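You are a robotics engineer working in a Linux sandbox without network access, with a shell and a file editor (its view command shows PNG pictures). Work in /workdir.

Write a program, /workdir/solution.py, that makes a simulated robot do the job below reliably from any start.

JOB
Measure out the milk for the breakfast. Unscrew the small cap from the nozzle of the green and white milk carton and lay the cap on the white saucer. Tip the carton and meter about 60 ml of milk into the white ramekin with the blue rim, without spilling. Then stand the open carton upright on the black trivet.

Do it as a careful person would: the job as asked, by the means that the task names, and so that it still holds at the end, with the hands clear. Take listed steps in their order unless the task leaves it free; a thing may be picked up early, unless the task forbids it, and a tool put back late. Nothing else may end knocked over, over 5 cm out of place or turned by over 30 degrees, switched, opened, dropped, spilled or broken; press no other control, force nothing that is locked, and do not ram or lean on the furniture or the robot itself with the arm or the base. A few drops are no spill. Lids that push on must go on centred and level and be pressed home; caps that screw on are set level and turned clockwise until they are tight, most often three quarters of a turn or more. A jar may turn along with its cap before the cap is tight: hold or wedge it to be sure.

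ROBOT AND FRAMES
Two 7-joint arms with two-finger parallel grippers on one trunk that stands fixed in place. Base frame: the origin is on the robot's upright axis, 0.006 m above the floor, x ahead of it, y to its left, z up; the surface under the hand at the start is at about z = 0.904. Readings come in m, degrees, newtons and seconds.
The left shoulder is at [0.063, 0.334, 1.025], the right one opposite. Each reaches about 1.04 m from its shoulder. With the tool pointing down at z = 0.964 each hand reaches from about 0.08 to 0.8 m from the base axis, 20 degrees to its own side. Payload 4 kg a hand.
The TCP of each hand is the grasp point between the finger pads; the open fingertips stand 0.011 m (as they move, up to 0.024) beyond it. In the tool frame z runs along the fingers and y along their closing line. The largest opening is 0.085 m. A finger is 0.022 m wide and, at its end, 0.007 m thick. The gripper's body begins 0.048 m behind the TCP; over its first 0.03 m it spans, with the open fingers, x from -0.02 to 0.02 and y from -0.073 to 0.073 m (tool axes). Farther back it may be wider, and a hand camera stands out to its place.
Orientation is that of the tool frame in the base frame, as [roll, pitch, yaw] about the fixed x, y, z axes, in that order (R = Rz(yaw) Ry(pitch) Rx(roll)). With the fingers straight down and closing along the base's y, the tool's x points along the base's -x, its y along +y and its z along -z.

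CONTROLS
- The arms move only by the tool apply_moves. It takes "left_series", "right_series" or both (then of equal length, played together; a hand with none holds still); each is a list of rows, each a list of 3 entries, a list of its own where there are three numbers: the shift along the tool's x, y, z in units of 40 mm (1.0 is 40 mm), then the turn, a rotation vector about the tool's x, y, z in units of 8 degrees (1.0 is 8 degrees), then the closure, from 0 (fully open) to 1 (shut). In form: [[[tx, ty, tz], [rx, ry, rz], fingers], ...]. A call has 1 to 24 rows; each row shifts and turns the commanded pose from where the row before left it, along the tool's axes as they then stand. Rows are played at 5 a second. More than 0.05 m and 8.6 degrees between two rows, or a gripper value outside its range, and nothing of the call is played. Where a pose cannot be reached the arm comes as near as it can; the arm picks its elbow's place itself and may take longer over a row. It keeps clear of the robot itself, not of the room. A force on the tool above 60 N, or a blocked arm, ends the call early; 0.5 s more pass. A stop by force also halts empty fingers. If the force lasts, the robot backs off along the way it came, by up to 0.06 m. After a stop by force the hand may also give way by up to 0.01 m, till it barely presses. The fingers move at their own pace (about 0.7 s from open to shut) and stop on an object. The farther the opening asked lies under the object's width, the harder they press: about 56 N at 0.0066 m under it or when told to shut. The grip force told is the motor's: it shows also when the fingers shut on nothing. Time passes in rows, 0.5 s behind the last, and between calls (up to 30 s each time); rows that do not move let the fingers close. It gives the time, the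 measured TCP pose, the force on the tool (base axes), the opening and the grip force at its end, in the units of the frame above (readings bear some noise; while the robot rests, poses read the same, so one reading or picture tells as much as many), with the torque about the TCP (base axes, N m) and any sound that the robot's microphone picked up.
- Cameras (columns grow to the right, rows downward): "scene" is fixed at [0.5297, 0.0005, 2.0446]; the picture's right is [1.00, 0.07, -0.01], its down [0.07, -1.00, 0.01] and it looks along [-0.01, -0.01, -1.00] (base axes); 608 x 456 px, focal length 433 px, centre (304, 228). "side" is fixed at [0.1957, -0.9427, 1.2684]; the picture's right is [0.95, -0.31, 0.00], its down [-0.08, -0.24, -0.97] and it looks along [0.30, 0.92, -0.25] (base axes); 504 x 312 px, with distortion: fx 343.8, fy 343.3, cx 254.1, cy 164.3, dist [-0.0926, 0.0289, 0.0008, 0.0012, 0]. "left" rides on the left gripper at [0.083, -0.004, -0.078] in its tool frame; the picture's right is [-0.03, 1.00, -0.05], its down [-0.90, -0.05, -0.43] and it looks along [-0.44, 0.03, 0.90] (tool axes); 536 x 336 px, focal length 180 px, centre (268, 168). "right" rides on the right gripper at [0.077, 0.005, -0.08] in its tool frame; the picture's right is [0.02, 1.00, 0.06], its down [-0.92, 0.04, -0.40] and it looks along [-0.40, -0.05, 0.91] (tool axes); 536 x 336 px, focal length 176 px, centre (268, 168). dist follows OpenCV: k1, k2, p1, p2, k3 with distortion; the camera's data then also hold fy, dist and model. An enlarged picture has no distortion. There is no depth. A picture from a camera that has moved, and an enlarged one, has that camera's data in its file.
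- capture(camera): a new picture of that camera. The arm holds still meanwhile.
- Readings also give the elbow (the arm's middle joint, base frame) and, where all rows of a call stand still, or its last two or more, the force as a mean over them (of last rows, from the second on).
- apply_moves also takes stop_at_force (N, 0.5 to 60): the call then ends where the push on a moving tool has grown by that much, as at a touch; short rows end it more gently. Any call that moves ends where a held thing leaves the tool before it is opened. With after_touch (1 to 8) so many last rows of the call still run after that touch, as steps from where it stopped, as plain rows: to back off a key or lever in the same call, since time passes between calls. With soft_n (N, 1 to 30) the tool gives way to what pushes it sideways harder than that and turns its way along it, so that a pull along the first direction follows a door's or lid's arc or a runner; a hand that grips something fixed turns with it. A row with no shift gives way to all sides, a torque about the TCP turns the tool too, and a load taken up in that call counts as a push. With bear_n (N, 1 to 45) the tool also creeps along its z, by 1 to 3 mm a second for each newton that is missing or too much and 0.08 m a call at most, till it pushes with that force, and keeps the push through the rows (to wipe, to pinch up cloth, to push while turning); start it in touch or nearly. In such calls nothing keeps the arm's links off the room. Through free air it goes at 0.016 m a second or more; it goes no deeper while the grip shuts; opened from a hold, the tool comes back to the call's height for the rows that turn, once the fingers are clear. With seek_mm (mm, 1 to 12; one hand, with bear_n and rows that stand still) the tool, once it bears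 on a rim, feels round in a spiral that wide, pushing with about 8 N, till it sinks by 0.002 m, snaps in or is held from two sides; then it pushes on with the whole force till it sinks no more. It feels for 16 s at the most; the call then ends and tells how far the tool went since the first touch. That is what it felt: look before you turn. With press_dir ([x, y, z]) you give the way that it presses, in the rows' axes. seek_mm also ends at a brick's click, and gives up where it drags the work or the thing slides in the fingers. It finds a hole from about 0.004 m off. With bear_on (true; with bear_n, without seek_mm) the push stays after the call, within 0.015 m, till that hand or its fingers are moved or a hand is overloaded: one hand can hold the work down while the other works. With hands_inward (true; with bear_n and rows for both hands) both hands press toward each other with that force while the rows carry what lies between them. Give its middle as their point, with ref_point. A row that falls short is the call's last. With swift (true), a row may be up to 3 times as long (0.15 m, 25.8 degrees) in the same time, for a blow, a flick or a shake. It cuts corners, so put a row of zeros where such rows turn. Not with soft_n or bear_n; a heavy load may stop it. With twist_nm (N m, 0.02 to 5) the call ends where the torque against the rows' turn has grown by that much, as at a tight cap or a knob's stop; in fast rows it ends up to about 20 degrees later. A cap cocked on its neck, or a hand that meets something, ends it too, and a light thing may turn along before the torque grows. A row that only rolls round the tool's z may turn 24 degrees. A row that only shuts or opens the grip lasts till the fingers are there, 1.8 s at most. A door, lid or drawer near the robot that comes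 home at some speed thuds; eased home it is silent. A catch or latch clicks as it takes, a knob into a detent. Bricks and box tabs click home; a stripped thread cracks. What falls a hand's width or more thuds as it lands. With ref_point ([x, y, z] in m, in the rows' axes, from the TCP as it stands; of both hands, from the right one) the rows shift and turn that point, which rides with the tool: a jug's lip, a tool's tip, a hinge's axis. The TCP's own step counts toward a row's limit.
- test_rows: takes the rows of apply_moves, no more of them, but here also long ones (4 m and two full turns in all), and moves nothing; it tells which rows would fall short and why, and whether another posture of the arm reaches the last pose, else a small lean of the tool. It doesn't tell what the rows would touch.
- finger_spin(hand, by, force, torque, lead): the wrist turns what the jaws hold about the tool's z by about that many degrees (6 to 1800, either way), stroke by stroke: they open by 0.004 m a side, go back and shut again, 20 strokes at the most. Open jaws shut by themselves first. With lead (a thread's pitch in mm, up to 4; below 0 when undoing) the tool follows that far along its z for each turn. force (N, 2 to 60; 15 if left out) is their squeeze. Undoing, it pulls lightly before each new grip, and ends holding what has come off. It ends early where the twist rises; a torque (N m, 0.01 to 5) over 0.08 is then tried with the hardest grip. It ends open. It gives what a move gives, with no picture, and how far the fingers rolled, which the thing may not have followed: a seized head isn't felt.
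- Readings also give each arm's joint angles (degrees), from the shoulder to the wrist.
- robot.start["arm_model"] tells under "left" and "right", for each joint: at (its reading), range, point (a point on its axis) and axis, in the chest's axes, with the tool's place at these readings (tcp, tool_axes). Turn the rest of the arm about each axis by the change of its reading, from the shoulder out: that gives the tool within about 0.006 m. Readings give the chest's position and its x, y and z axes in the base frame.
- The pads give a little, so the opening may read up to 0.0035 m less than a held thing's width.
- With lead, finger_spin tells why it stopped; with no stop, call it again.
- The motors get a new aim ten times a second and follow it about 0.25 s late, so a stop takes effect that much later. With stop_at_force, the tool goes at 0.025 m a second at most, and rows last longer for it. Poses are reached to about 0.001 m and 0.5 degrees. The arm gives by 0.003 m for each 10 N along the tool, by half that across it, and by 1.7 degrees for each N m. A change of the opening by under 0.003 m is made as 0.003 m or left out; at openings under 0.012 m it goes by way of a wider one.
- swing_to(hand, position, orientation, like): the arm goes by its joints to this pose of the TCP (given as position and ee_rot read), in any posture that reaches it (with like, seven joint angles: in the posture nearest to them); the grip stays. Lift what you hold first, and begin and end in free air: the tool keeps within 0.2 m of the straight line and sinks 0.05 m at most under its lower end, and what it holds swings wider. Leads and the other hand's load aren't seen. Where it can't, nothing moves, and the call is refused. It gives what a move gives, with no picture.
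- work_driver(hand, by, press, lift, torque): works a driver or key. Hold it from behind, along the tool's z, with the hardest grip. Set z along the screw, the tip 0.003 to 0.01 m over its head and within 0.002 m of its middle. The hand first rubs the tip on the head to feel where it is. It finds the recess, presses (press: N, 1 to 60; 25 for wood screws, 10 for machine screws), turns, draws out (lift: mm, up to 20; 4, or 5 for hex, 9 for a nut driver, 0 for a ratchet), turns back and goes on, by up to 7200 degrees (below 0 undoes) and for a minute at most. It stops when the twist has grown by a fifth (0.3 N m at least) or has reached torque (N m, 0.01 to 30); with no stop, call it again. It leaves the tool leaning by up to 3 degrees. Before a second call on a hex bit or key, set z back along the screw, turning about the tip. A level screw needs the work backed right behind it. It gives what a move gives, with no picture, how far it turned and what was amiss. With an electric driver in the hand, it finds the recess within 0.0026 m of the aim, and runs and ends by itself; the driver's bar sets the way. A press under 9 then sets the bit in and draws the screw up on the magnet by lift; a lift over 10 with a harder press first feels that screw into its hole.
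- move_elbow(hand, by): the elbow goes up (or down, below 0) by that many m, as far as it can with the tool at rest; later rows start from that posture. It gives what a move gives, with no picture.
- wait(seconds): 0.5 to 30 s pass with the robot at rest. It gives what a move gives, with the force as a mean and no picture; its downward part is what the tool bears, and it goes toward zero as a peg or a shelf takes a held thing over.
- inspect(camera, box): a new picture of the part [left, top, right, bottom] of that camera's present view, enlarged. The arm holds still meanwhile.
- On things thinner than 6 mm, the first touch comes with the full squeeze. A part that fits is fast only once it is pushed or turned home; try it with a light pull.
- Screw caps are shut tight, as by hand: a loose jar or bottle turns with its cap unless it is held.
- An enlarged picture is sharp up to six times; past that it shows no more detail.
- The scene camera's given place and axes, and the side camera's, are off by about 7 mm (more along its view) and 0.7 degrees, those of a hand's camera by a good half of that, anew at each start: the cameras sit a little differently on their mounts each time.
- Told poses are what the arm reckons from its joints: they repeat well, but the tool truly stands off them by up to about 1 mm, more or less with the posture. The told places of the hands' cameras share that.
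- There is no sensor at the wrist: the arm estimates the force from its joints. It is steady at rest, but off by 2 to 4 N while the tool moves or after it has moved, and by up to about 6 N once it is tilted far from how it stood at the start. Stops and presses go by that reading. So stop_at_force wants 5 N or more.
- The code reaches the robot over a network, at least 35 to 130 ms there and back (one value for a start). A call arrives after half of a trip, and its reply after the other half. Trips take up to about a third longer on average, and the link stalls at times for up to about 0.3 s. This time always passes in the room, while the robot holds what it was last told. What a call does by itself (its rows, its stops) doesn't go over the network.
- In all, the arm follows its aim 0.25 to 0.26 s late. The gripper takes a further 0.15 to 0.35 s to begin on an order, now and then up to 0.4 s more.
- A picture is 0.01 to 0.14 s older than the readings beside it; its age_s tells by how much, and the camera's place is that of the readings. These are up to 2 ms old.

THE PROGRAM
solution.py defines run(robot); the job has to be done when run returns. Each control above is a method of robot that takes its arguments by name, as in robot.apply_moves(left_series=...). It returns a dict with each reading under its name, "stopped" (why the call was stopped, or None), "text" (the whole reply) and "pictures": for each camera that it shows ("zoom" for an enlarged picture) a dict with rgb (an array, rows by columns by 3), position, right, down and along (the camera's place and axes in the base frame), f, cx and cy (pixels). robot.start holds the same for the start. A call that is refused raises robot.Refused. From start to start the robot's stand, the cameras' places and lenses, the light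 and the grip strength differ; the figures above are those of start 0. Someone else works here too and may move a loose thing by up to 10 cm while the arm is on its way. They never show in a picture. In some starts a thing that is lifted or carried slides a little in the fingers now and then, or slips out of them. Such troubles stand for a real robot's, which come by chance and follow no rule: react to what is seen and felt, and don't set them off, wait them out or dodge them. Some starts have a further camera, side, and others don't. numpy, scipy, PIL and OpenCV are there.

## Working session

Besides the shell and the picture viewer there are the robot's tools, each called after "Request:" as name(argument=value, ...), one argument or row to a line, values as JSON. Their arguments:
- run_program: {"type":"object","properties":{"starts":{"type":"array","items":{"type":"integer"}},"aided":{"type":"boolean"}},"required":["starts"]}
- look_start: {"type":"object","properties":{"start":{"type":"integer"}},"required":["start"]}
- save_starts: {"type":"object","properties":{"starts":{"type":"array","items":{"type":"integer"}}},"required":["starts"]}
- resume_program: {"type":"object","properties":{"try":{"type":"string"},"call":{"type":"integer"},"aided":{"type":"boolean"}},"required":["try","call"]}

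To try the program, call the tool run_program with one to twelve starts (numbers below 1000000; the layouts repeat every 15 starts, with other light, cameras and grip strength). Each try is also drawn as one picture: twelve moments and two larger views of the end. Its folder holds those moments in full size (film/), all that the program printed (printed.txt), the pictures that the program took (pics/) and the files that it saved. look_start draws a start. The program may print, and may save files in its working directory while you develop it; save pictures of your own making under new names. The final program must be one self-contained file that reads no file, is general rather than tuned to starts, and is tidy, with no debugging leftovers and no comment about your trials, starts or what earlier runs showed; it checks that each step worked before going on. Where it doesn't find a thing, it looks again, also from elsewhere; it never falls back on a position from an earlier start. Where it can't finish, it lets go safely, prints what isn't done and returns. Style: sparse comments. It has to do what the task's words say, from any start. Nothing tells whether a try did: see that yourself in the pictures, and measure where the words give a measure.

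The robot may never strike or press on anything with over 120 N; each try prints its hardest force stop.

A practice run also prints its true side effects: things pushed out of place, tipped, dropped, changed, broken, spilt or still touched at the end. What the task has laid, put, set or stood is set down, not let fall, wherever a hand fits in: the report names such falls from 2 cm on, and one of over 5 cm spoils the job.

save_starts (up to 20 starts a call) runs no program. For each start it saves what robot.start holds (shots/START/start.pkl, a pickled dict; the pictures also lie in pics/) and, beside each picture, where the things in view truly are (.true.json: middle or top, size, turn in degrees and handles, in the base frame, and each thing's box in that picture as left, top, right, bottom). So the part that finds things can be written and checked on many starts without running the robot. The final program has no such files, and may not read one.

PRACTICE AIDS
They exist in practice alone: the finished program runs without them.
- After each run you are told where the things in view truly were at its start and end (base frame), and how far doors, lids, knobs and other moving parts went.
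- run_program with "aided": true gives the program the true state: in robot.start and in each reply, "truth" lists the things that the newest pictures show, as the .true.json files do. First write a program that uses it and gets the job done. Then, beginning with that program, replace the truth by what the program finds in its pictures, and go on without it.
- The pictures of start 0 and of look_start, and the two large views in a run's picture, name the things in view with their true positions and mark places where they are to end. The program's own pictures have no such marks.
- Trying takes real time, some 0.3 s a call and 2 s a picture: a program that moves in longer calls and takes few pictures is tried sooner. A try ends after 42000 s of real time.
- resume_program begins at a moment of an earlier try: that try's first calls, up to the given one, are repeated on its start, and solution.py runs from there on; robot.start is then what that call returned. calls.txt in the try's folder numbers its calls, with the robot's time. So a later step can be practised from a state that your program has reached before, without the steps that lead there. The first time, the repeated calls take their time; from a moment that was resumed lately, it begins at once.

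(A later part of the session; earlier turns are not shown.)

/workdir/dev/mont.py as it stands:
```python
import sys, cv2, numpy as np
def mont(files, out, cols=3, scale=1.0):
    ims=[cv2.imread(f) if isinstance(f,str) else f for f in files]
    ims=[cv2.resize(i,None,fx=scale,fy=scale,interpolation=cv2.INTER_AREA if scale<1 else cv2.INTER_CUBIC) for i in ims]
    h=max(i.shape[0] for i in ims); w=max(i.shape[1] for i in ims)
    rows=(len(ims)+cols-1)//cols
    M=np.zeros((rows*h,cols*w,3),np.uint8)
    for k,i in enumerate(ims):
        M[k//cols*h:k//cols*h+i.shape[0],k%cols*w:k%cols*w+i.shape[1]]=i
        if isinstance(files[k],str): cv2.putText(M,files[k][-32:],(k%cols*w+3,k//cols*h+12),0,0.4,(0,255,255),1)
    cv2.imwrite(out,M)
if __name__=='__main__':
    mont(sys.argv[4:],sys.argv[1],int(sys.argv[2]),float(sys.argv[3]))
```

View /workdir/dev/m1.png

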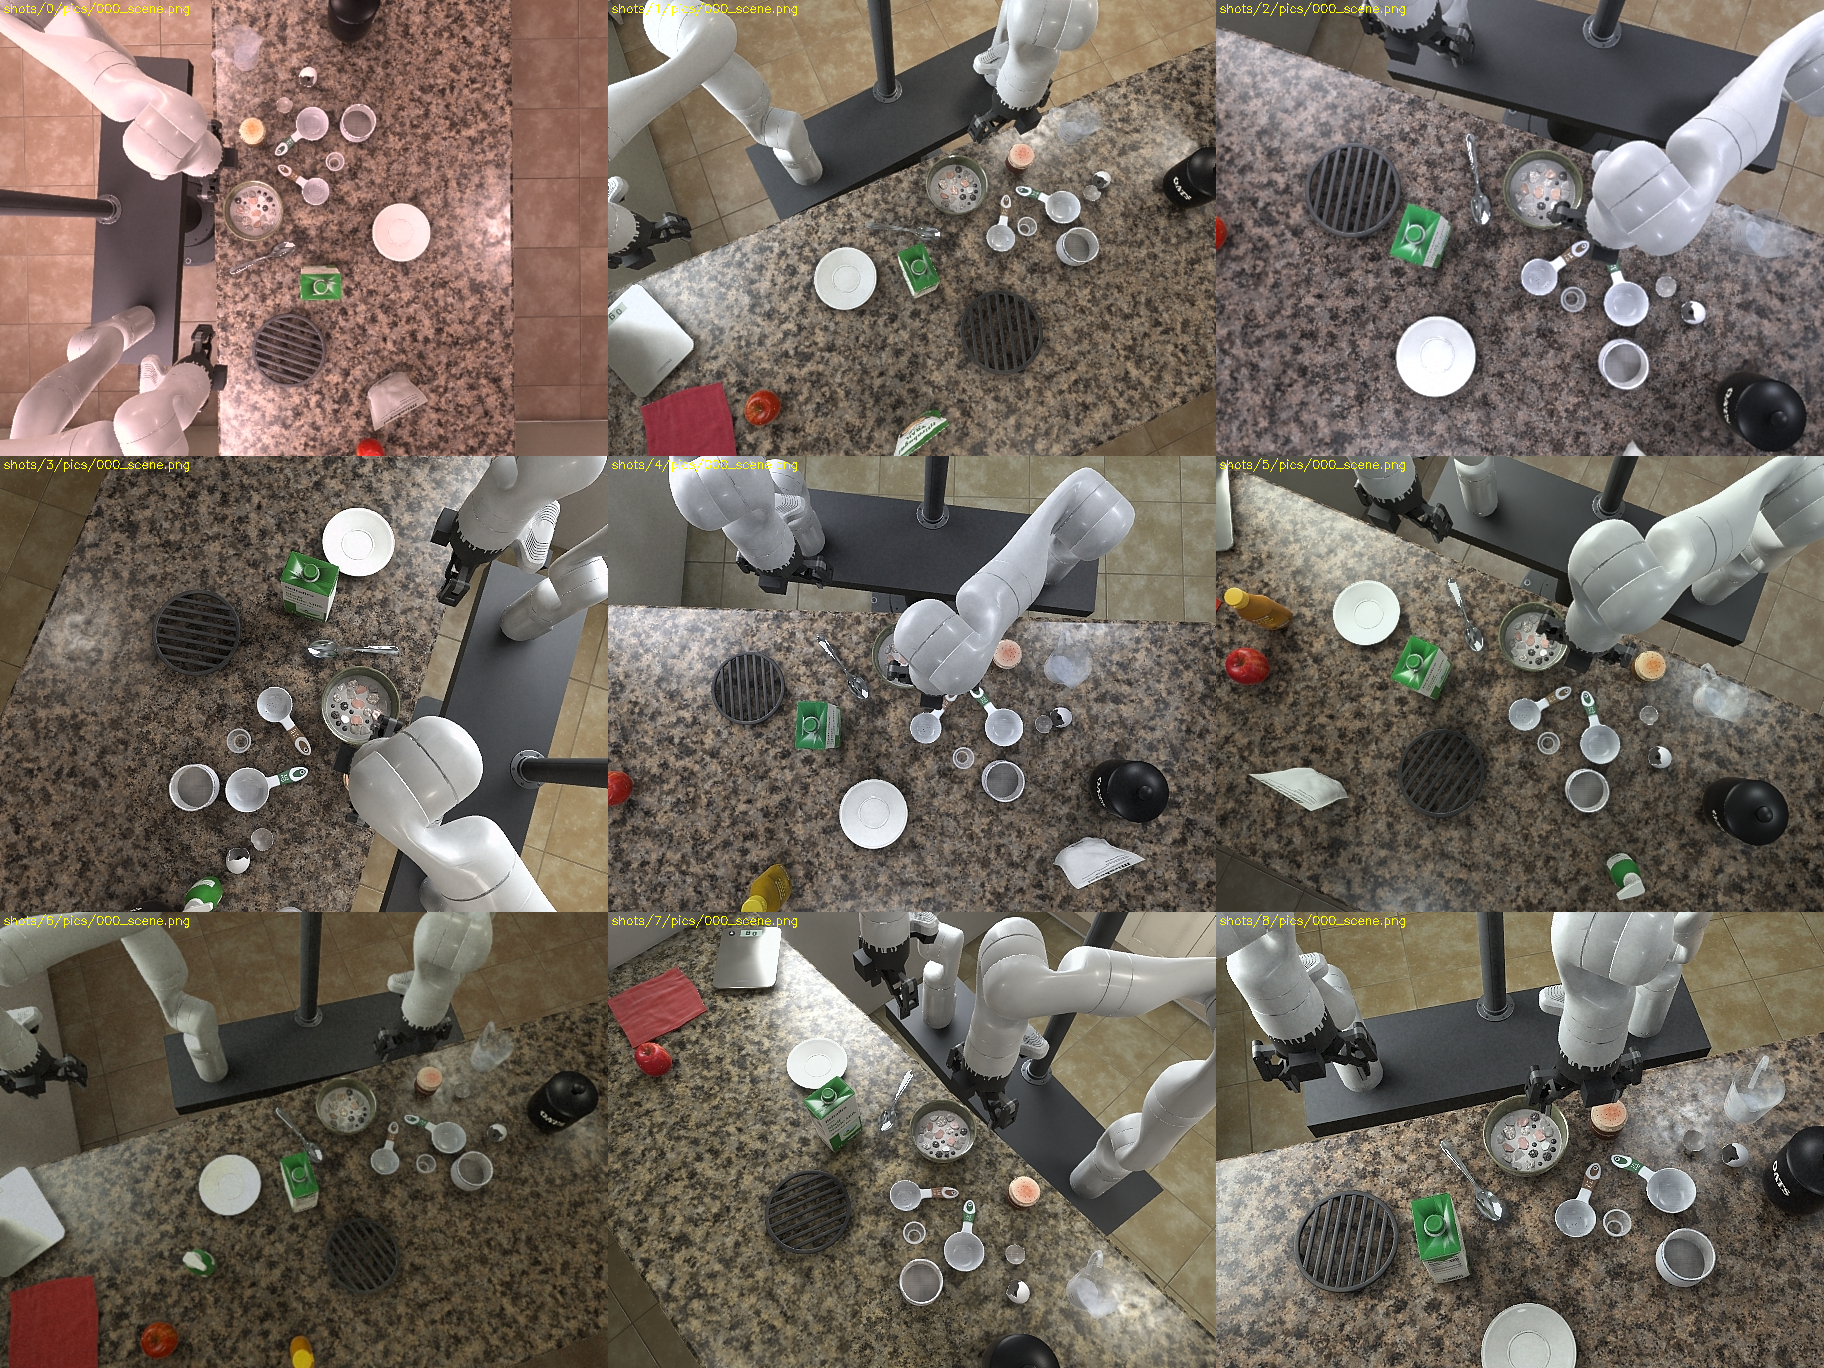

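View /workdir/dev/m2.png

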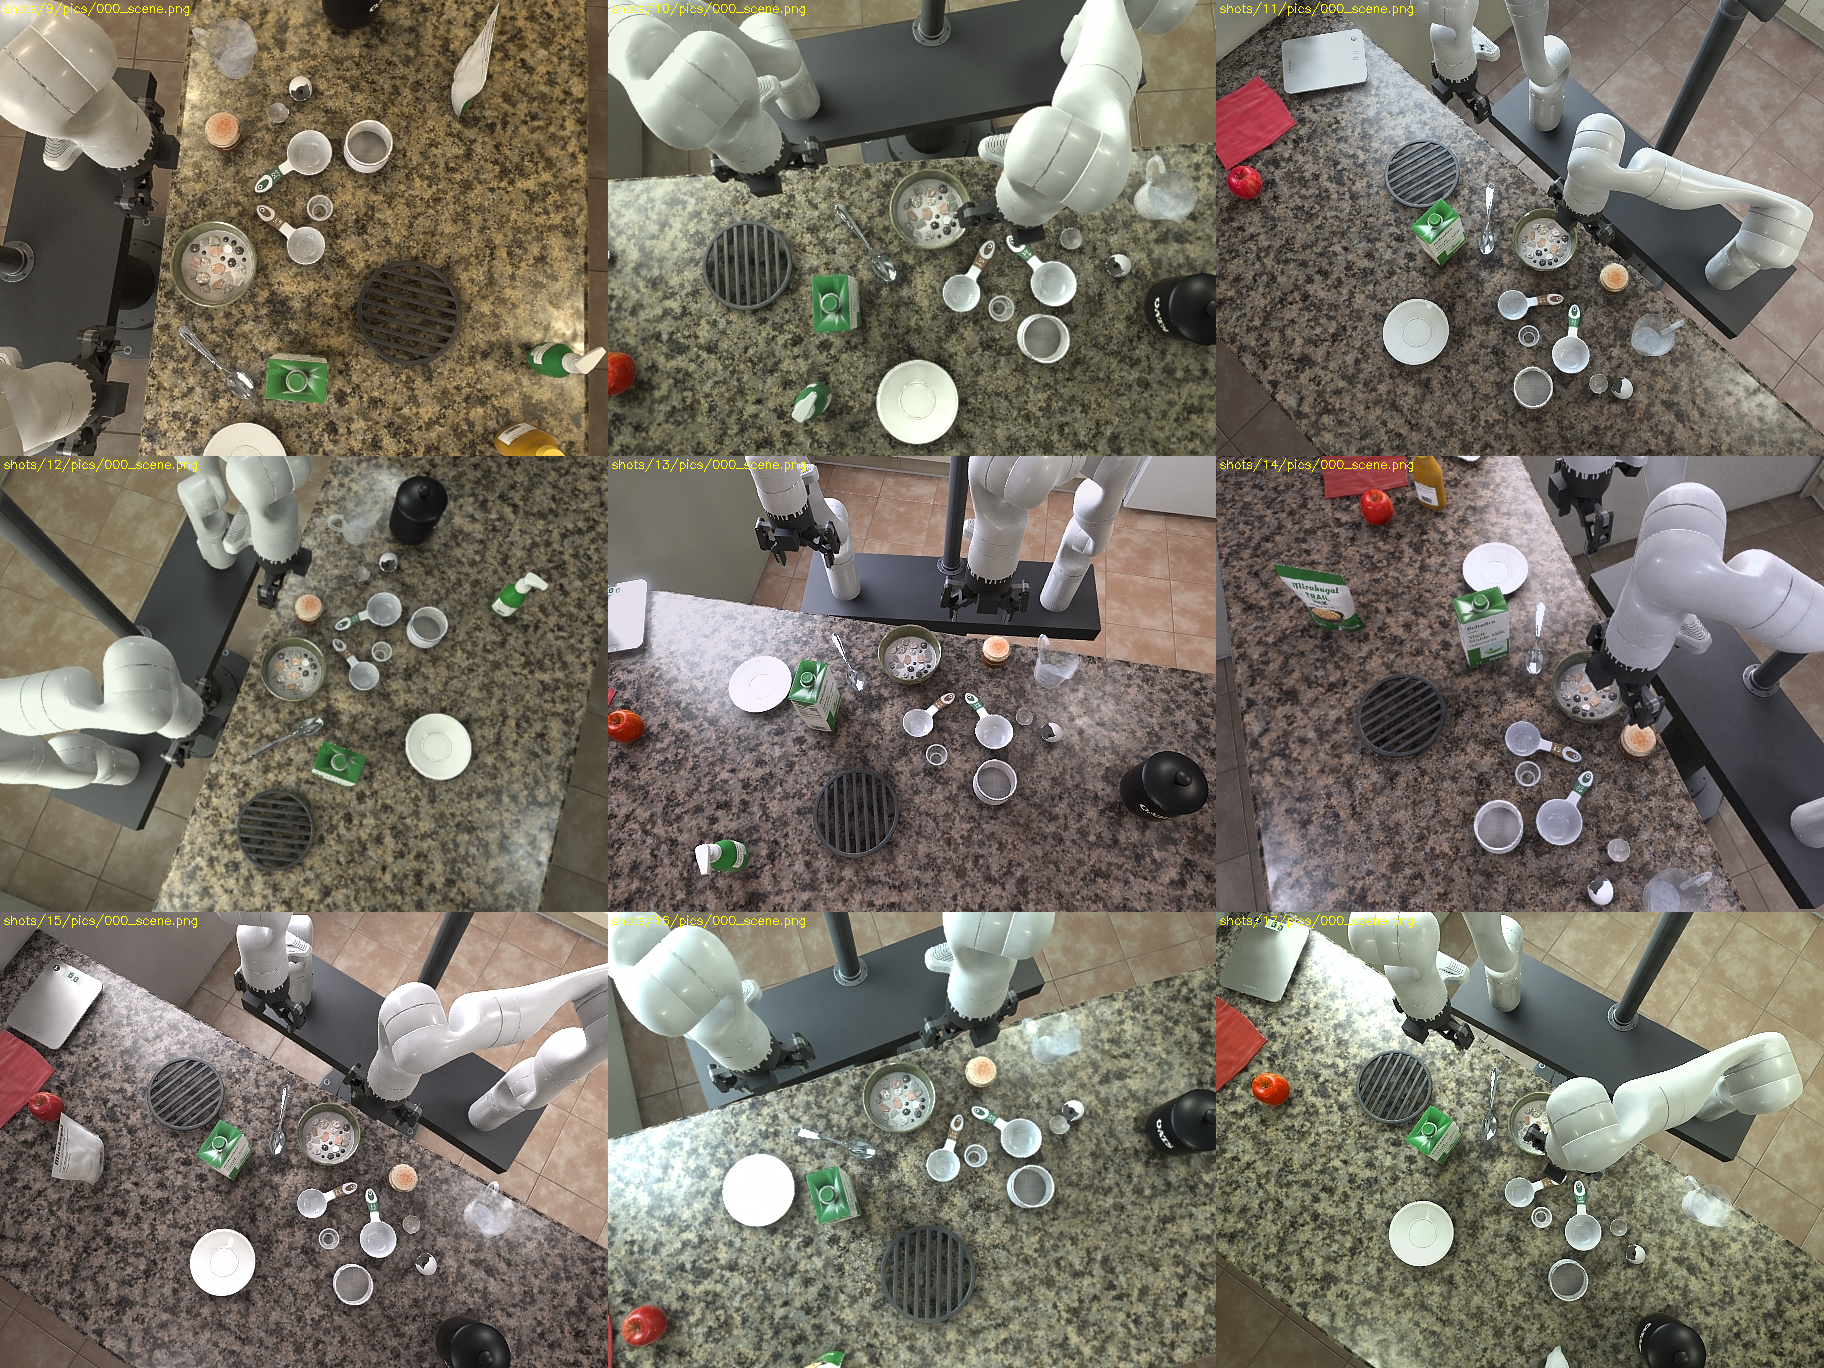

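```bash
cd /workdir; cat > solution.py <<'E'
import numpy as np
def run(robot):
    s=robot.start
    print(s.keys())
    print(type(s['truth']), str(s['truth'])[:600])
    r=robot.inspect(camera='side',box=[240,130,360,230])
    print(r['text'][:300]); print(r.keys()); print({k:(v if k!='rgb' else v.shape) for k,v in r['pictures']['zoom'].items()})
    r=robot.inspect(camera='right',box=[440,225,530,295])
    print({k:(v if k!='rgb' else v.shape) for k,v in r['pictures']['zoom'].items()})
    r=robot.inspect(camera='scene',box=[280,250,360,315])
    print({k:(v if k!='rgb' else v.shape) for k,v in r['pictures']['zoom'].items()})
    r=robot.inspect(camera='side',box=[150,0,300,130])
    r=robot.apply_moves(left_series=[[[0,0,-1],[0,0,0],0]])
    print(r['text'][:1200]); print(r.keys(), r['pictures'].keys())
    r=robot.test_rows(left_series=[[[-20,0,0],[0,0,0],0]])
    print({k:v for k,v in r.items() if k!='truth'})
    r=robot.test_rows(left_series=[[[-2,0,0],[0,0,0],0]])
    print({k:v for k,v in r.items() if k!='truth'})
    r=robot.wait(seconds=1)
    print(r['text'][:1200])
E
```

```text
(no output)
```

Request:
run_program(
  starts=[0],
  aided=true,
)

```text
start 0: the program ran to its end; ended at 3 s after 8 calls; force stops 0; side effects: none; picture: runs/002_start0/film.png
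truly, at the start (base frame, m): shelf stable milk carton middle [0.583, -0.146, 0.998], turned 4.0 degrees; blue-rimmed ramekin middle [0.658, 0.253, 0.935], turned 33.0 degrees; trivet middle [0.517, -0.341, 0.912], turned -15.0 degrees; sifter lid middle [0.394, 0.217, 0.953], turned 18.0 degrees; lid middle [0.583, -0.146, 1.09], turned 4.0 degrees; breakfast bowl middle [0.41, 0.016, 0.937], turned 4.0 degrees; cinnamon shaker middle [0.394, 0.217, 0.927], turned 18.0 degrees; quarter-cup measure middle [0.527, 0.098, 0.915], turned 148.0 degrees; spoon middle [0.432, -0.107, 0.912], turned 25.0 degrees; half-cup measure middle [0.514, 0.221, 0.92], turned -139.0 degrees; eggshell middle [0.468, 0.294, 0.917], turned 7.0 degrees; small plastic cup middle [0.607, 0.154, 0.922], turned 43.0 degrees; glass measuring jug middle [0.349, 0.41, 0.951], turned 18.0 degrees; eggshell middle [0.526, 0.368, 0.926], turned -31.0 degrees
truly, at the end (base frame, m): shelf stable milk carton middle [0.583, -0.146, 0.998], turned 4.0 degrees; blue-rimmed ramekin middle [0.658, 0.253, 0.935], turned 33.0 degrees; trivet middle [0.517, -0.341, 0.912], turned -15.0 degrees; lid middle [0.583, -0.146, 1.09], turned 4.0 degrees; sifter lid middle [0.394, 0.217, 0.953], turned 18.0 degrees; breakfast bowl middle [0.41, 0.016, 0.937], turned 4.0 degrees; cinnamon shaker middle [0.394, 0.217, 0.927], turned 18.0 degrees; spoon middle [0.432, -0.107, 0.912], turned 25.0 degrees; quarter-cup measure middle [0.527, 0.098, 0.915], turned 148.0 degrees; half-cup measure middle [0.514, 0.221, 0.92], turned -139.0 degrees; eggshell middle [0.468, 0.294, 0.917], turned 7.0 degrees; small plastic cup middle [0.607, 0.154, 0.922], turned 43.0 degrees; glass measuring jug middle [0.349, 0.41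, 0.951], turned 18.0 degrees

time: 1.2
left_position: [0.3638, 0.0965, 1.2425]
left_ee_rot: [-180.0, 0.1, -179.9]
left_contact_force: [-0.2, -1.1, 0.9]
left_moment: [0.16, -0.04, 0.0]
left_gripper_width: 0.0853
left_grasp_force: 0.0
left_joint angles: [36.0, 12.5, -2.0, 55.8, 0.5, 111.7, 142.1]
left_elbow: [0.1369, 0.281, 1.4359]
right_position: [0.3662, -0.2781, 1.203]
right_ee_rot: [180.0, 0.0, 180.0]
right_contact_force: [0.2, 0.1, 0.1]
right_moment: [0.0, 0.06, 0.04]
right_gripper_width: 0.0853
right_grasp_force: 0.1
right_joint angles: [104.2, -12.6, 77.0, 78.9, 12.7, 103.7, 155.4]
right_elbow: [0.0911, -0.4109, 1.4371]
left joints allow a turn about the tool's z of: [30.0, -330.0]
chest position: [0.0002, 0.0001, 1.0249]
chest axes: [[1.0, 0.0, 0.0], [0.0, 1.0, 0.0], [0.0, 0.0, 1.0]]
dict_keys(['stopped', 'text', 'time', 'left_position', 'left_ee_rot', 'left_contact_force', 'left_moment', 'left_gripper_width', 'left_grasp_force', 'left_joint angles', 'left_elbow', 'right_position', 'right_ee_rot', 'right_contact_force', 'right_moment', 'right_gripper_width', 'right_grasp_force', 'right_joint angles', 'right_elbow', "left joints allow a turn about the tool's z of", 'chest position', 'chest axes', 'truth', 'pictures']) dict_keys([])
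{'stopped': None, 'text': 'left hand would fall short: row 1 (row 1: joint 6 at its end (1 is at the shoulder); short by 0.707 m and 0.0 degrees; no clear posture reaches the last pose from here)', 'left hand would fall short': 'row 1 (row 1: joint 6 at its end (1 is at the shoulder); short by 0.707 m and 0.0 degrees; no clear posture reaches the last pose from here)', 'pictures': {}}
{'stopped': None, 'text': 'every row is in reach', 'every row is in reach': '', 'pictures': {}}
time: 2.9
left_position: [0.3638, 0.0965, 1.2424]
left_ee_rot: [-180.0, 0.0, -179.9]
left_contact_force: [-0.1, -1.2, 0.6]
left_mean force: [-0.03, -1.23, 0.59]
left_moment: [0.19, -0.03, -0.02]
left_gripper_width: 0.0853
left_grasp_force: 0.0
left_joint angles: [36.0, 12.6, -2.0, 55.7, 0.5, 111.7, 142.1]
left_elbow: [0.1369, 0.281, 1.4359]
right_position: [0.3662, -0.2781, 1.203]
right_ee_rot: [180.0, 0.0, 180.0]
right_contact_force: [0.1, 0.1, 0.0]
right_mean force: [0.24, 0.06, 0.15]
right_moment: [0.01, 0.04, 0.04]
right_gripper_width: 0.0853
right_grasp_force: 0.0
right_joint angles: [104.2, -12.6, 77.0, 78.9, 12.7, 103.7, 155.4]
right_elbow: [0.0911, -0.4109, 1.4371]
chest position: [0.0002, 0.0001, 1.0249]
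chest axes: [[1.0, 0.0, 0.0], [0.0, 1.0, 0.0], [0.0, 0.0, 1.0]]
```

```bash
cd /workdir; ls runs/002_start0 runs/002_start0/*/; head -c 3500 runs/002_start0/printed.txt | cut -c1-420; cat runs/002_start0/calls.txt | cut -c1-200; python3 dev/mont.py dev/m1.png 2 0.8 runs/002_start0/pics/*zoom*.png
```

```text
runs/002_start0:
calls.txt
film
film.png
pics
printed.txt
solution.py

runs/002_start0/film/:
00_0s.png
01_0s.png
02_0s.png
03_0s.png
04_0s.png
05_0s.png
06_3s.png
07_3s.png
08_3s.png
09_3s.png
10_3s.png
11_3s.png

runs/002_start0/pics/:
000_left.json
000_left.png
000_right.json
000_right.png
000_scene.json
000_scene.png
000_side.json
000_side.png
001_zoom.json
001_zoom.png
002_zoom.json
002_zoom.png
003_zoom.json
003_zoom.png
004_zoom.json
004_zoom.png
dict_keys(['stopped', 'text', 'time', 'left_position', 'left_ee_rot', 'left_contact_force', 'left_moment', 'left_gripper_width', 'left_grasp_force', 'left_joint angles', 'left_elbow', 'right_position', 'right_ee_rot', 'right_contact_force', 'right_moment', 'right_gripper_width', 'right_grasp_force', 'right_joint angles', 'right_elbow', 'chest position', 'chest axes', 'truth', 'pictures', 'arm_model'])
<class 'list'> [{'name': 'shelf stable milk carton', 'centre': [0.583, -0.146, 0.998], 'size': [0.09, 0.061, 0.188], 'yaw': 4.0, 'tilt': 0, 'foot_top_z': [0.904, 1.092]}, {'name': 'blue-rimmed ramekin', 'centre': [0.658, 0.253, 0.935], 'size': [0.085, 0.085, 0.062], 'yaw': 33.0, 'tilt': 0, 'foot_top_z': [0.904, 0.966]}, {'name': 'trivet', 'centre': [0.517, -0.341, 0.912], 'size': [0.194, 0.194, 0.017], 'yaw': -15.0, 
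3.09 times; it has an f, cx and cy of its own
dict_keys(['stopped', 'text', '3.09 times; it has an f, cx and cy of its own', 'truth', 'pictures'])
{'position': array([ 0.1957, -0.9427,  1.2684]), 'right': array([ 0.9499, -0.3127,  0.    ]), 'down': array([-0.0792, -0.2406, -0.9674]), 'along': array([ 0.3025,  0.9189, -0.2533]), 'f': 1062.3, 'cx': 108.4, 'cy': 107.0, 'age_s': 0.123, 'rgb': (313, 504, 3)}
{'position': array([ 0.29 , -0.273,  1.283]), 'right': array([-0.0223,  0.9979, -0.0619]), 'down': array([0.9153, 0.0452, 0.4004]), 'along': array([ 0.4023, -0.0477, -0.9142]), 'f': 842.6, 'cx': -750.4, 'cy': -273.6, 'age_s': 0.041, 'rgb': (336, 536, 3)}
{'position': array([5.2970e-01, 5.0000e-04, 2.0446e+00]), 'right': array([ 0.9974,  0.0719, -0.0064]), 'down': array([ 0.072 , -0.9974,  0.0087]), 'along': array([-0.0057, -0.0091, -0.9999]), 'f': 3039.6, 'cx': 191.8, 'cy': -154.3, 'age_s': 0.113, 'rgb': (456, 608, 3)}
time: 1.2
left_position: [0.3638, 0.0965, 1.2425]
left_ee_rot: [-180.0, 0.1, -179.9]
left_contact_force: [-0.2, -1.1, 0.9]
left_moment: [0.16, -0.04, 0.0]
left_gripper_width: 0.0853
left_grasp_force: 0.0
left_joint angles: [36.0, 12.5, -2.0, 55.8, 0.5, 111.7, 142.1]
left_elbow: [0.1369, 0.281, 1.4359]
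right_position: [0.3662, -0.2781, 1.203]
right_ee_rot: [180.0, 0.0, 180.0]
right_contact_force: [0.2, 0.1, 0.1]
right_moment: [0.0, 0.06, 0.04]
right_gripper_width: 0.0853
right_grasp_force: 0.1
right_joint angles: [104.2, -12.6, 77.0, 78.9, 12.7, 103.7, 155.4]
right_elbow: [0.0911, -0.4109, 1.4371]
left joints allow a turn about the tool's z of: [30.0, -330.0]
chest position: [0.0002, 0.0001, 1.0249]
chest axes: [[1.0, 0.0, 0.0], [0.0, 1.0, 0.0], [0.0, 0.0, 1.0]]
dict_keys(['stopped', 'text', 'time', 'left_position', 'left_ee_rot', 'left_contact_force', 'left_moment', 'left_gripper_width', 'left_grasp_force', 'left_joint angles', 'left_elbow', 'right_position', 'right_ee_rot', 'right_contact_force', 'right_moment', 'right_gripper_width', 'right_grasp_force', 'right_joint angles', 'right_elbow', "left joints allow a turn about the tool's z of", 'chest position', 'chest axes', 
{'stopped': None, 'text': 'left hand would fall short: row 1 (row 1: joint 6 at its end (1 is at the shoulder); short by 0.707 m and 0.0 degrees; no clear posture reaches the last pose from here)', 'left hand would fall short': 'row 1 (row 1: joint 6 at its end (1 is at the shoulder); short by 0.707 m and 0.0 degrees;
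1 0.1 s inspect
2 0.1 s inspect
3 0.2 s inspect
4 0.3 s inspect
5 1.2 s apply_moves
6 1.3 s test_rows
7 1.3 s test_rows
8 2.9 s wait
```

View /workdir/dev/m1.png

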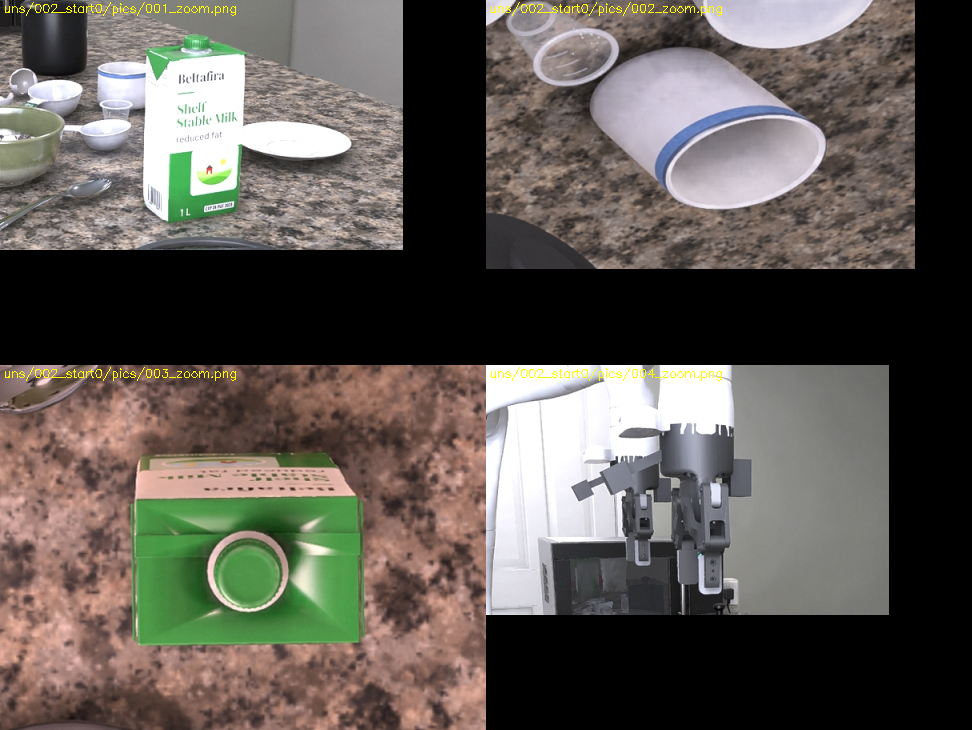

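```bash
cd /workdir; cat > dev/kin.py <<'E'
import numpy as np, pickle, json
from scipy.spatial.transform import Rotation as Rot
class Chain:
    def __init__(s, start, hand):
        m=start['arm_model'][hand]
        s.at=np.radians(m['at']); s.lim=np.radians(m['range'])
        c=np.array(start['chest position'])
        s.pt=np.array(m['point'])+c; s.ax=np.array(m['axis']); s.ax/=np.linalg.norm(s.ax,axis=1)[:,None]
        s.tcp=np.array(m['tcp'])+c; s.R=Rot.from_matrix(np.array(m['tool_axes']).T).as_matrix()
    def fk(s,q):
        R=np.eye(3); t=np.zeros(3); P=[];A=[]
        Rs=Rot.from_rotvec(s.ax*(q-s.at)[:,None]).as_matrix()
        for i in range(7):
            P.append(R@s.pt[i]+t); A.append(R@s.ax[i])
            t=t+R@(s.pt[i]-Rs[i]@s.pt[i]); R=R@Rs[i]
        return R@s.tcp+t, R@s.R, np.array(P), np.array(A)
    def ik(s,q,p,R,n=40):
        q=q.copy()
        for _ in range(n):
            p0,R0,P,A=s.fk(q)
            e=np.r_[p-p0,0.3*Rot.from_matrix(R@R0.T).as_rotvec()]
            if np.linalg.norm(e)<2e-4: break
            J=np.vstack([np.cross(A,p0-P).T,0.3*A.T])
            free=np.ones(7)
            for _ in range(3):
                Jf=J*free
                d=Jf.T@np.linalg.solve(Jf@Jf.T+1e-4*np.eye(6),e)
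                bad=((q+d<s.lim[:,0])&(d<0))|((q+d>s.lim[:,1])&(d>0))
                if not bad.any(): break
                free[bad]=0
            d*=min(1,0.3/max(abs(d).max(),1e-9))
            q=np.clip(q+d,s.lim[:,0],s.lim[:,1])
        return q,np.linalg.norm(e)
    def follow(s,q,p,R):
        p0,R0,_,_=s.fk(q); rv=Rot.from_matrix(R@R0.T).as_rotvec()
        n=int(max(np.linalg.norm(p-p0)/0.03,np.linalg.norm(rv)/0.12))+1; worst=0
        for k in range(1,n+1):
            q,e=s.ik(q,p0+(p-p0)*k/n,Rot.from_rotvec(rv*k/n).as_matrix()@R0); worst=max(worst,e)
        return q,e,worst
def tool(yaw,pitch,roll=0):
    # pitch 0 horizontal, 90 down. roll 0: tool x (camera) below / toward the robot
    base=np.array([[0,0,1],[0,1,0],[-1,0,0.]])
    return Rot.from_euler('ZY',[yaw,pitch],degrees=True).as_matrix()@base@Rot.from_euler('z',roll,degrees=True).as_matrix()
def truth(s):
    out={}
    for c in ['scene','left','right','side']:
        try: t=json.load(open(f'/workdir/shots/{s}/pics/000_{c}.true.json'))['things']
        except FileNotFoundError: continue
        for x in t: out.setdefault(x['name'],x)
    return out
def start(s): return pickle.load(open(f'/workdir/shots/{s}/start.pkl','rb'))
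E
cd dev; python3 - <<'E'
from kin import *
for s in range(20):
    d=start(s); print(s,d['left_joint angles'],d['right_joint angles'],d['left_ee_rot'],d['right_ee_rot'])
names={}
for s in range(20):
    for k,v in truth(s).items(): names.setdefault(k,[]).append(v['centre']+[v['foot_top_z'][1]-truth(s)['trivet']['foot_top_z'][0]])
for k,v in names.items(): print(k,len(v),np.min(v,0).round(3),np.max(v,0).round(3))
E
python3 mont.py m1.png 1 1.8 ../runs/002_start0/pics/004_zoom.png; cat ../runs/002_start0/pics/004_zoom.json
```

```text
0 [36.0, 10.7, -1.8, 65.7, 0.4, 103.6, 142.2] [104.2, -12.6, 76.9, 78.9, 12.7, 103.7, 155.4] [-180.0, 0.0, -179.9] [180.0, 0.0, 180.0]
1 [44.4, 19.5, 3.8, 45.6, -1.4, 114.8, 138.6] [-41.8, 5.7, 14.5, 71.5, -1.4, 103.0, -124.0] [-180.0, 0.0, -180.0] [180.0, -0.1, -179.9]
2 [30.6, 27.9, -10.3, 39.7, 5.1, 112.6, 142.3] [79.0, -12.8, 41.1, 74.8, 9.2, 114.7, 145.3] [-179.9, 0.0, -179.9] [180.0, -0.1, -179.9]
3 [23.8, 7.4, -12.4, 67.9, 1.7, 104.9, 144.2] [41.5, -1.4, 13.6, 77.0, 0.4, 104.3, 152.2] [179.9, 0.0, -179.8] [-179.9, 0.1, 180.0]
4 [33.5, 28.8, -5.0, 37.5, 2.6, 113.9, 143.2] [91.2, -9.8, 53.3, 81.0, 8.1, 104.8, 143.9] [-180.0, 0.0, 180.0] [-180.0, 0.0, -180.0]
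5 [32.0, 27.0, -5.7, 41.3, 2.8, 111.8, 143.9] [109.0, -14.8, 77.5, 77.6, 14.9, 105.2, 152.2] [-180.0, 0.0, -179.9] [180.0, -0.1, -179.9]
6 [37.9, 11.0, 0.5, 64.4, -0.1, 104.5, 142.5] [-35.2, 5.9, 16.7, 70.8, -1.7, 103.6, -128.6] [180.0, 0.0, -179.9] [180.0, 0.0, -180.0]
7 [31.5, 6.5, -2.9, 70.8, 0.3, 102.7, 145.6] [27.4, 8.8, -9.5, 63.0, 1.5, 108.3, 143.6] [180.0, 0.0, 180.0] [179.9, 0.0, 179.9]
8 [33.9, 31.2, -8.9, 33.8, 5.1, 115.2, 140.7] [99.7, -17.4, 67.1, 79.6, 16.8, 106.6, 151.3] [-180.0, 0.0, 180.0] [-179.9, 0.0, 179.9]
9 [25.2, 7.8, -11.8, 68.7, 1.7, 103.6, 143.6] [30.5, 3.0, -0.5, 74.0, 0.0, 103.0, 149.0] [180.0, 0.0, -180.0] [179.9, 0.0, 180.0]
10 [40.0, 34.5, 1.1, 29.1, -0.8, 116.3, 140.5] [107.3, -28.2, 58.9, 83.0, 25.6, 110.5, 137.8] [-179.9, 0.1, 180.0] [-180.0, 0.0, -180.0]
11 [10.6, 25.1, -60.4, 55.3, 23.1, 110.0, 119.8] [99.7, -16.7, 68.0, 79.7, 16.1, 106.1, 152.1] [180.0, 0.0, -179.9] [-180.0, 0.0, 180.0]
12 [35.5, 8.3, 0.1, 67.8, 0.0, 103.9, 144.6] [36.1, -0.7, 7.9, 77.7, 0.1, 103.0, 151.8] [180.0, 0.0, 180.0] [-179.9, 0.0, 179.9]
13 [32.3, 29.7, -9.1, 35.2, 4.9, 115.2, 141.8] [101.6, -18.2, 67.3, 78.3, 17.6, 108.0, 150.2] [-179.9, 0.1, -179.9] [180.0, 0.0, -180.0]
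14 [37.3, 34.1, -6.4, 30.2, 3.9, 115.9, 139.2] [118.3, -27.4, 66.7, 79.4, 26.8, 110.0, 135.6] [180.0, -0.1, 179.9] [-180.0, 0.0, 180.0]
15 [32.1, 12.5, -9.2, 63.6, 2.1, 104.0, 139.5] [35.7, -0.4, 7.3, 78.2, 0.1, 102.2, 151.6] [180.0, 0.0, -180.0] [-179.9, 0.0, -180.0]
16 [36.5, 10.2, -0.7, 66.0, 0.2, 103.8, 142.9] [31.5, -3.2, 5.1, 80.6, 0.3, 102.5, 153.7] [179.9, 0.0, -180.0] [-180.0, 0.0, 180.0]
17 [32.6, 30.3, -10.4, 35.7, 5.7, 114.3, 140.7] [106.6, -12.1, 79.5, 77.2, 12.3, 104.7, 155.9] [-180.0, 0.0, -180.0] [180.0, 0.0, -180.0]
18 [33.1, 11.7, -6.4, 62.4, 1.4, 106.0, 141.0] [29.1, 1.7, -0.6, 73.8, 0.0, 104.4, 150.3] [180.0, 0.1, -179.9] [-180.0, 0.0, -180.0]
19 [36.2, 15.2, -6.6, 58.3, 1.8, 106.7, 138.0] [99.8, -19.9, 64.1, 80.0, 18.8, 108.0, 148.8] [180.0, 0.0, -180.0] [180.0, 0.0, 179.9]
{"position": [0.1957, -0.9427, 1.2684], "right": [0.9499, -0.3127, 0.0], "down": [-0.0792, -0.2406, -0.9674], "along": [0.3025, 0.9189, -0.2533], "f": 794.4, "cx": 321.9, "cy": 391.9, "age_s": 0.087}Traceback (most recent call last):
  File "<stdin>", line 6, in <module>
KeyError: 'foot_top_z'
```

View /workdir/dev/m1.png

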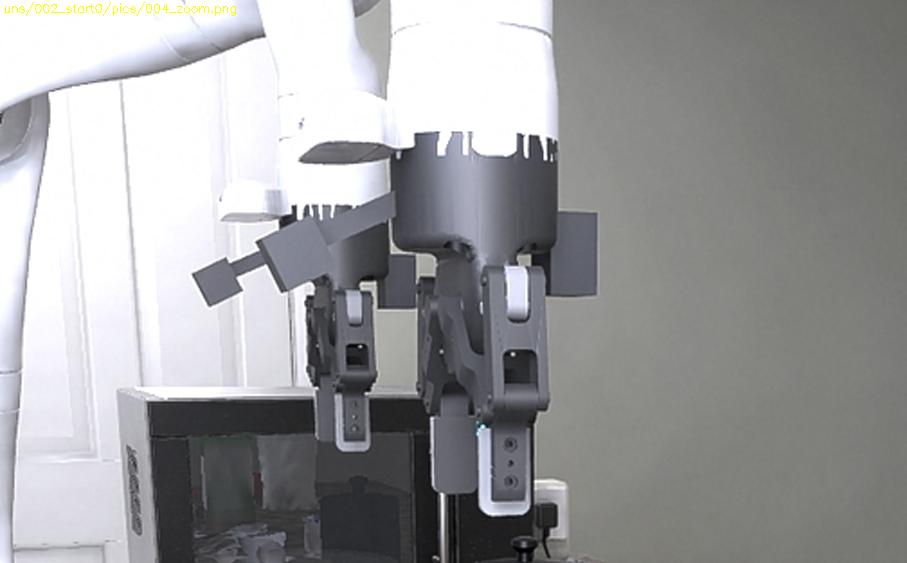

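View /workdir/runs/002_start0/film.png

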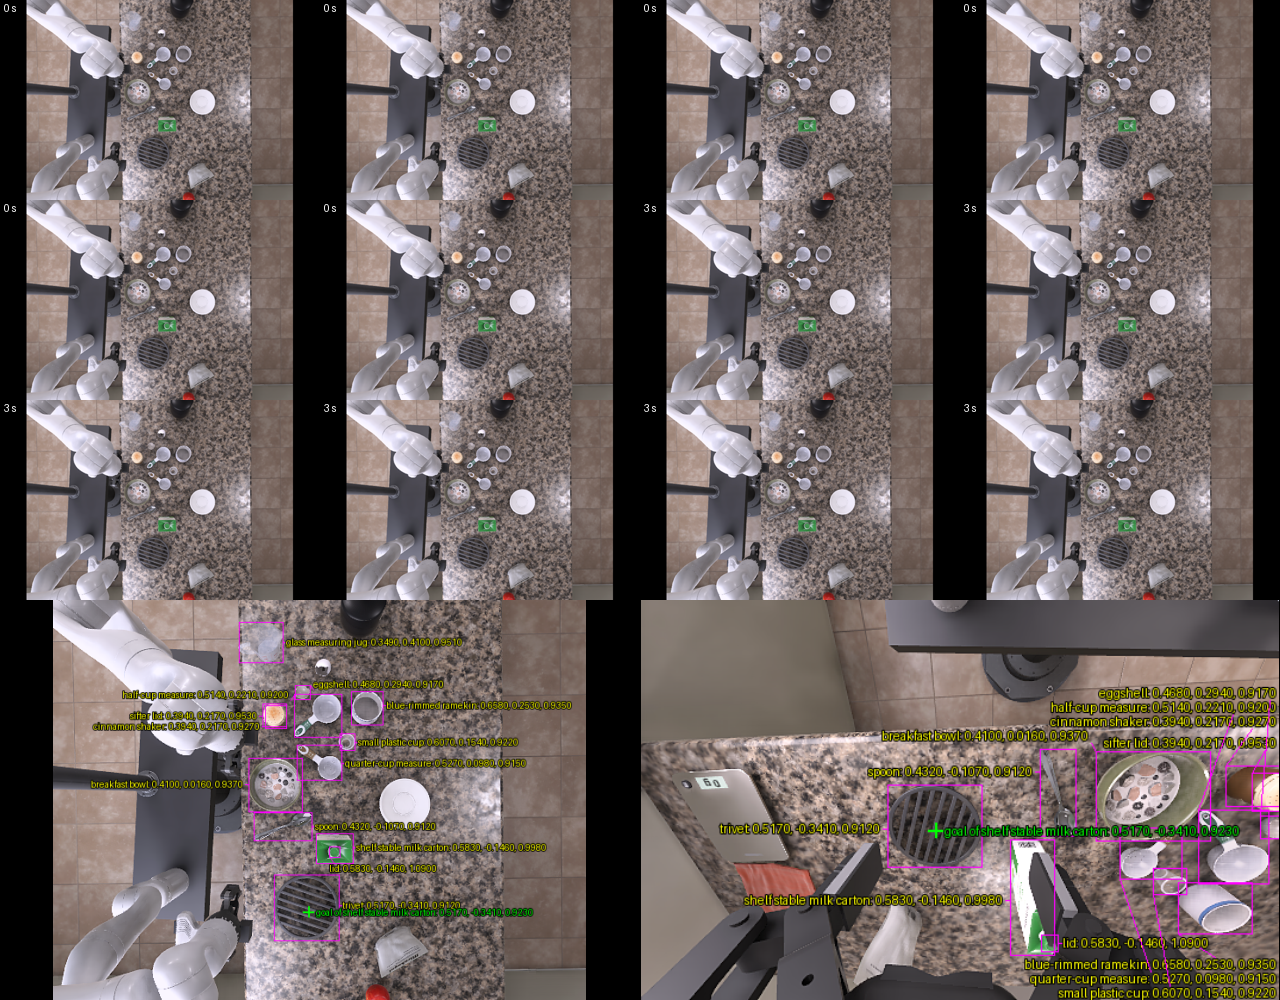

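```bash
cd /workdir/dev; python3 - <<'E'
from kin import *
np.set_printoptions(suppress=True,linewidth=200)
names={}
for s in range(20):
    T=truth(s); r=np.array(T['blue-rimmed ramekin']['centre'])
    for k,v in T.items():
        if 'foot_top_z' in v: names.setdefault(k,[]).append(v['centre'][:2]+[v['foot_top_z'][1]-T['trivet']['foot_top_z'][0]]+list(v['centre'][:2]-r[:2]))
        elif s==0: print(v)
for k,v in names.items(): print(k,len(v),np.min(v,0).round(3),np.max(v,0).round(3))
for s in [0,1,7,10,13]:
    d=start(s);T=truth(s); L=Chain(d,'left'); q=L.at.copy()
    c=np.array(T['shelf stable milk carton']['centre']); yaw=T['shelf stable milk carton']['yaw']; z0=T['trivet']['foot_top_z'][0]
    r=np.array(T['blue-rimmed ramekin']['centre']); t=np.array(T['trivet']['centre'])
    G=tool(yaw,0,180); g=np.r_[c[:2],z0+0.115]-0.008*G[:,2]
    print('start',s)
    for name,p,R in [('roll',L.tcp,tool(0,90,-90)),('mid',[0.42,0,1.2],tool(0,45,-150)),('pre',g-0.1*G[:,2],G),('g',g,G),('up',g+[0,0,.08],G),
       ('over',np.r_[r[0],r[1]-0.1,z0+.19],tool(0,0,180)),
       ('pour',np.r_[r[0],r[1]-0.09,z0+.115],Rot.from_rotvec(np.radians(95)*np.array([-np.cos(.26),np.sin(.26),0])).as_matrix()@tool(0,0,180)),
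       ('over',np.r_[r[0],r[1]-0.1,z0+.19],tool(0,0,180)),
       ('triv',np.r_[t[:2],z0+.135],tool(-35,0,180))]:
        q,e,w=L.follow(q,np.array(p),R); print('  ',name,np.degrees(q).round(0),round(e,4),round(w,4),L.fk(q)[2][3].round(2))
E
```

```text
shelf stable milk carton 20 [ 0.509 -0.292  0.188 -0.145 -0.421] [ 0.583 -0.093  0.188 -0.05  -0.352]
blue-rimmed ramekin 20 [0.581 0.061 0.062 0.    0.   ] [0.698 0.294 0.063 0.    0.   ]
trivet 20 [ 0.431 -0.456  0.016 -0.234 -0.594] [ 0.776  0.028  0.019  0.13  -0.258]
sifter lid 20 [ 0.291  0.032  0.057 -0.32  -0.118] [ 0.394  0.275  0.058 -0.256  0.03 ]
lid 20 [ 0.509 -0.292  0.191 -0.145 -0.421] [ 0.583 -0.093  0.192 -0.05  -0.352]
breakfast bowl 20 [ 0.35  -0.101  0.067 -0.287 -0.256] [ 0.412  0.06   0.068 -0.226 -0.159]
cinnamon shaker 20 [ 0.291  0.032  0.046 -0.32  -0.118] [ 0.394  0.275  0.047 -0.256  0.03 ]
quarter-cup measure 20 [ 0.464 -0.042  0.036 -0.156 -0.174] [ 0.542  0.147  0.037 -0.109 -0.102]
spoon 20 [ 0.375 -0.27   0.017 -0.282 -0.418] [ 0.449 -0.087  0.018 -0.198 -0.293]
half-cup measure 20 [ 0.445  0.081  0.047 -0.147 -0.051] [ 0.551  0.269  0.048 -0.124  0.021]
eggshell 19 [ 0.37   0.16   0.029 -0.216  0.041] [ 0.538  0.362  0.03  -0.098  0.128]
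small plastic cup 20 [ 0.531 -0.017  0.036 -0.1   -0.125] [ 0.646  0.205  0.037 -0.037 -0.064]
glass measuring jug 20 [ 0.284  0.238  0.094 -0.309  0.105] [ 0.463  0.494  0.095 -0.216  0.268]
kitchen scale 2 [ 0.326 -0.849  0.018 -0.305 -1.092] [ 0.449 -0.842  0.018 -0.137 -1.011]
saucer 12 [ 0.429 -0.466  0.02  -0.239 -0.595] [ 0.736 -0.042  0.021  0.108 -0.27 ]
apple 1 [ 0.602 -0.654  0.064 -0.029 -0.816] [ 0.602 -0.654  0.064 -0.029 -0.816]
canister lid 2 [ 0.562  0.326  0.157 -0.087  0.244] [ 0.659  0.423  0.157 -0.006  0.262]
start 0
   roll [ 44.  10.   9.  66.  -2. 104.  54.] 0.0001 0.0001 [0.12 0.28 1.44]
   mid [ 66.   6.  -1.  88.  44.  71. -46.] 0.0 0.0 [0.08 0.29 1.44]
   pre [  84.   53.   10.   92.   92.   79. -146.] 0.0 0.0001 [ 0.1  -0.01  1.28]
   g [  75.   55.   13.   87.   99.   71. -145.] 0.0 0.0 [ 0.16 -0.    1.26]
   up [  75.   47.   13.   86.   97.   69. -135.] 0.0 0.0 [0.15 0.03 1.31]
   over [  42.   32.   15.  127.  148.   67. -175.] 0.0 0.0 [0.23 0.18 1.38]
   pour [ -30.   89. -103.  128.  155.   85. -174.] 0.0 0.0001 [0.42 0.55 1.04]
   over [ -12.   56.  -69.  125.  154.   98. -125.] 0.0 0.0 [0.39 0.41 1.27]
   triv [  37.   72.  -63.   87.  163.   80. -114.] 0.0 0.0 [0.38 0.1  1.16]
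start 1
   roll [ 53.  20.  20.  46.  -7. 115.  53.] 0.0 0.0001 [0.15 0.22 1.42]
   mid [ 82.   6.  17.  89.  41.  69. -44.] 0.0 0.0 [0.07 0.29 1.44]
   pre [ 101.   54.   23.   96.   87.   70. -148.] 0.0001 0.0001 [ 0.   -0.01  1.27]
   g [  91.   56.   26.   90.   94.   61. -148.] 0.0 0.0 [ 0.06 -0.02  1.26]
   up [  91.   48.   27.   89.   93.   60. -138.] 0.0 0.0 [0.06 0.02 1.31]
   over [  66.   36.   29.  120.  132.   59. -172.] 0.0 0.0 [0.17 0.11 1.36]
   pour [ -12.   93. -107.  126.  160.  101. -172.] 0.0 0.0001 [0.47 0.43 1.01]
   over [   2.   61.  -73.  118.  150.  109. -119.] 0.0 0.0 [0.43 0.32 1.23]
   triv [   2.  118. -131.  100.  172.   61.  -38.] 0.0323 0.0323 [0.44 0.34 0.83]
start 7
   roll [ 37.   6.   4.  71.  -0. 103.  57.] 0.0001 0.0001 [0.1  0.31 1.44]
   mid [ 58.   7. -10.  88.  45.  71. -47.] 0.0 0.0 [0.09 0.29 1.44]
   pre [  82.   50.   -1.  100.   90.   91. -151.] 0.0 0.0001 [0.11 0.01 1.29]
   g [  73.   51.    3.   98.   99.   82. -150.] 0.0 0.0 [0.16 0.02 1.29]
   up [  73.   42.    3.   97.   98.   81. -140.] 0.0 0.0 [0.15 0.06 1.34]
   over [  29.   27.   -5.  142.  146.   81. -172.] 0.0 0.0 [0.23 0.25 1.4 ]
   pour [ -33.   91. -110.  143.  151.   97. -174.] 0.0 0.0001 [0.4  0.57 1.03]
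   over [ -15.   55.  -74.  140.  150.  111. -129.] 0.0 0.0 [0.39 0.43 1.27]
   triv [ -22.  106. -107.  115.  173.   57.  -63.] 0.0 0.0062 [0.43 0.49 0.92]
start 10
   roll [ 44.  35.  16.  29. -10. 117.  54.] 0.0 0.0 [0.24 0.17 1.37]
   mid [ 85.   6.  21.  89.  41.  69. -44.] 0.0 0.0001 [0.07 0.28 1.44]
   pre [ 100.   61.   30.   80.   82.   62. -138.] 0.0 0.0 [ 0.   -0.03  1.23]
   g [  90.   64.   32.   72.   85.   55. -136.] 0.0 0.0 [ 0.07 -0.05  1.21]
   up [  90.   57.   32.   71.   84.   54. -127.] 0.0 0.0 [ 0.07 -0.02  1.25]
   over [  78.   47.   42.  102.  117.   44. -164.] 0.0 0.0 [0.13 0.03 1.31]
   pour [  -0.   92. -103.  110.  163.   97. -173.] 0.0 0.0002 [0.48 0.34 1.02]
   over [  14.   65.  -69.   99.  151.  103. -113.] 0.0 0.0 [0.43 0.25 1.21]
   triv [  55.   78.  -66.   64.  161.   79. -106.] 0.0 0.0 [ 0.3  -0.    1.12]
start 13
   roll [ 38.  29.   7.  35.  -4. 115.  56.] 0.0 0.0001 [0.23 0.21 1.39]
   mid [ 73.   6.   7.  88.  43.  70. -45.] 0.0 0.0 [0.08 0.29 1.44]
   pre [  91.   58.   17.   78.   90.   70. -137.] 0.0 0.0 [ 0.06 -0.03  1.25]
   g [  82.   61.   19.   70.   94.   62. -134.] 0.0 0.0 [ 0.12 -0.03  1.23]
   up [  82.   54.   18.   68.   92.   61. -125.] 0.0 0.0 [ 0.12 -0.01  1.27]
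   over [  63.   41.   28.  103.  126.   51. -162.] 0.0 0.0 [0.19 0.09 1.34]
   pour [  -8.   88. -103.  109.  159.   89. -173.] 0.0 0.0001 [0.47 0.4  1.04]
   over [   7.   61.  -68.  101.  151.   96. -115.] 0.0 0.0 [0.42 0.29 1.23]
   triv [  10.   68.  -57.   78.  173.   45. -124.] 0.0089 0.0089 [0.44 0.27 1.19]
```

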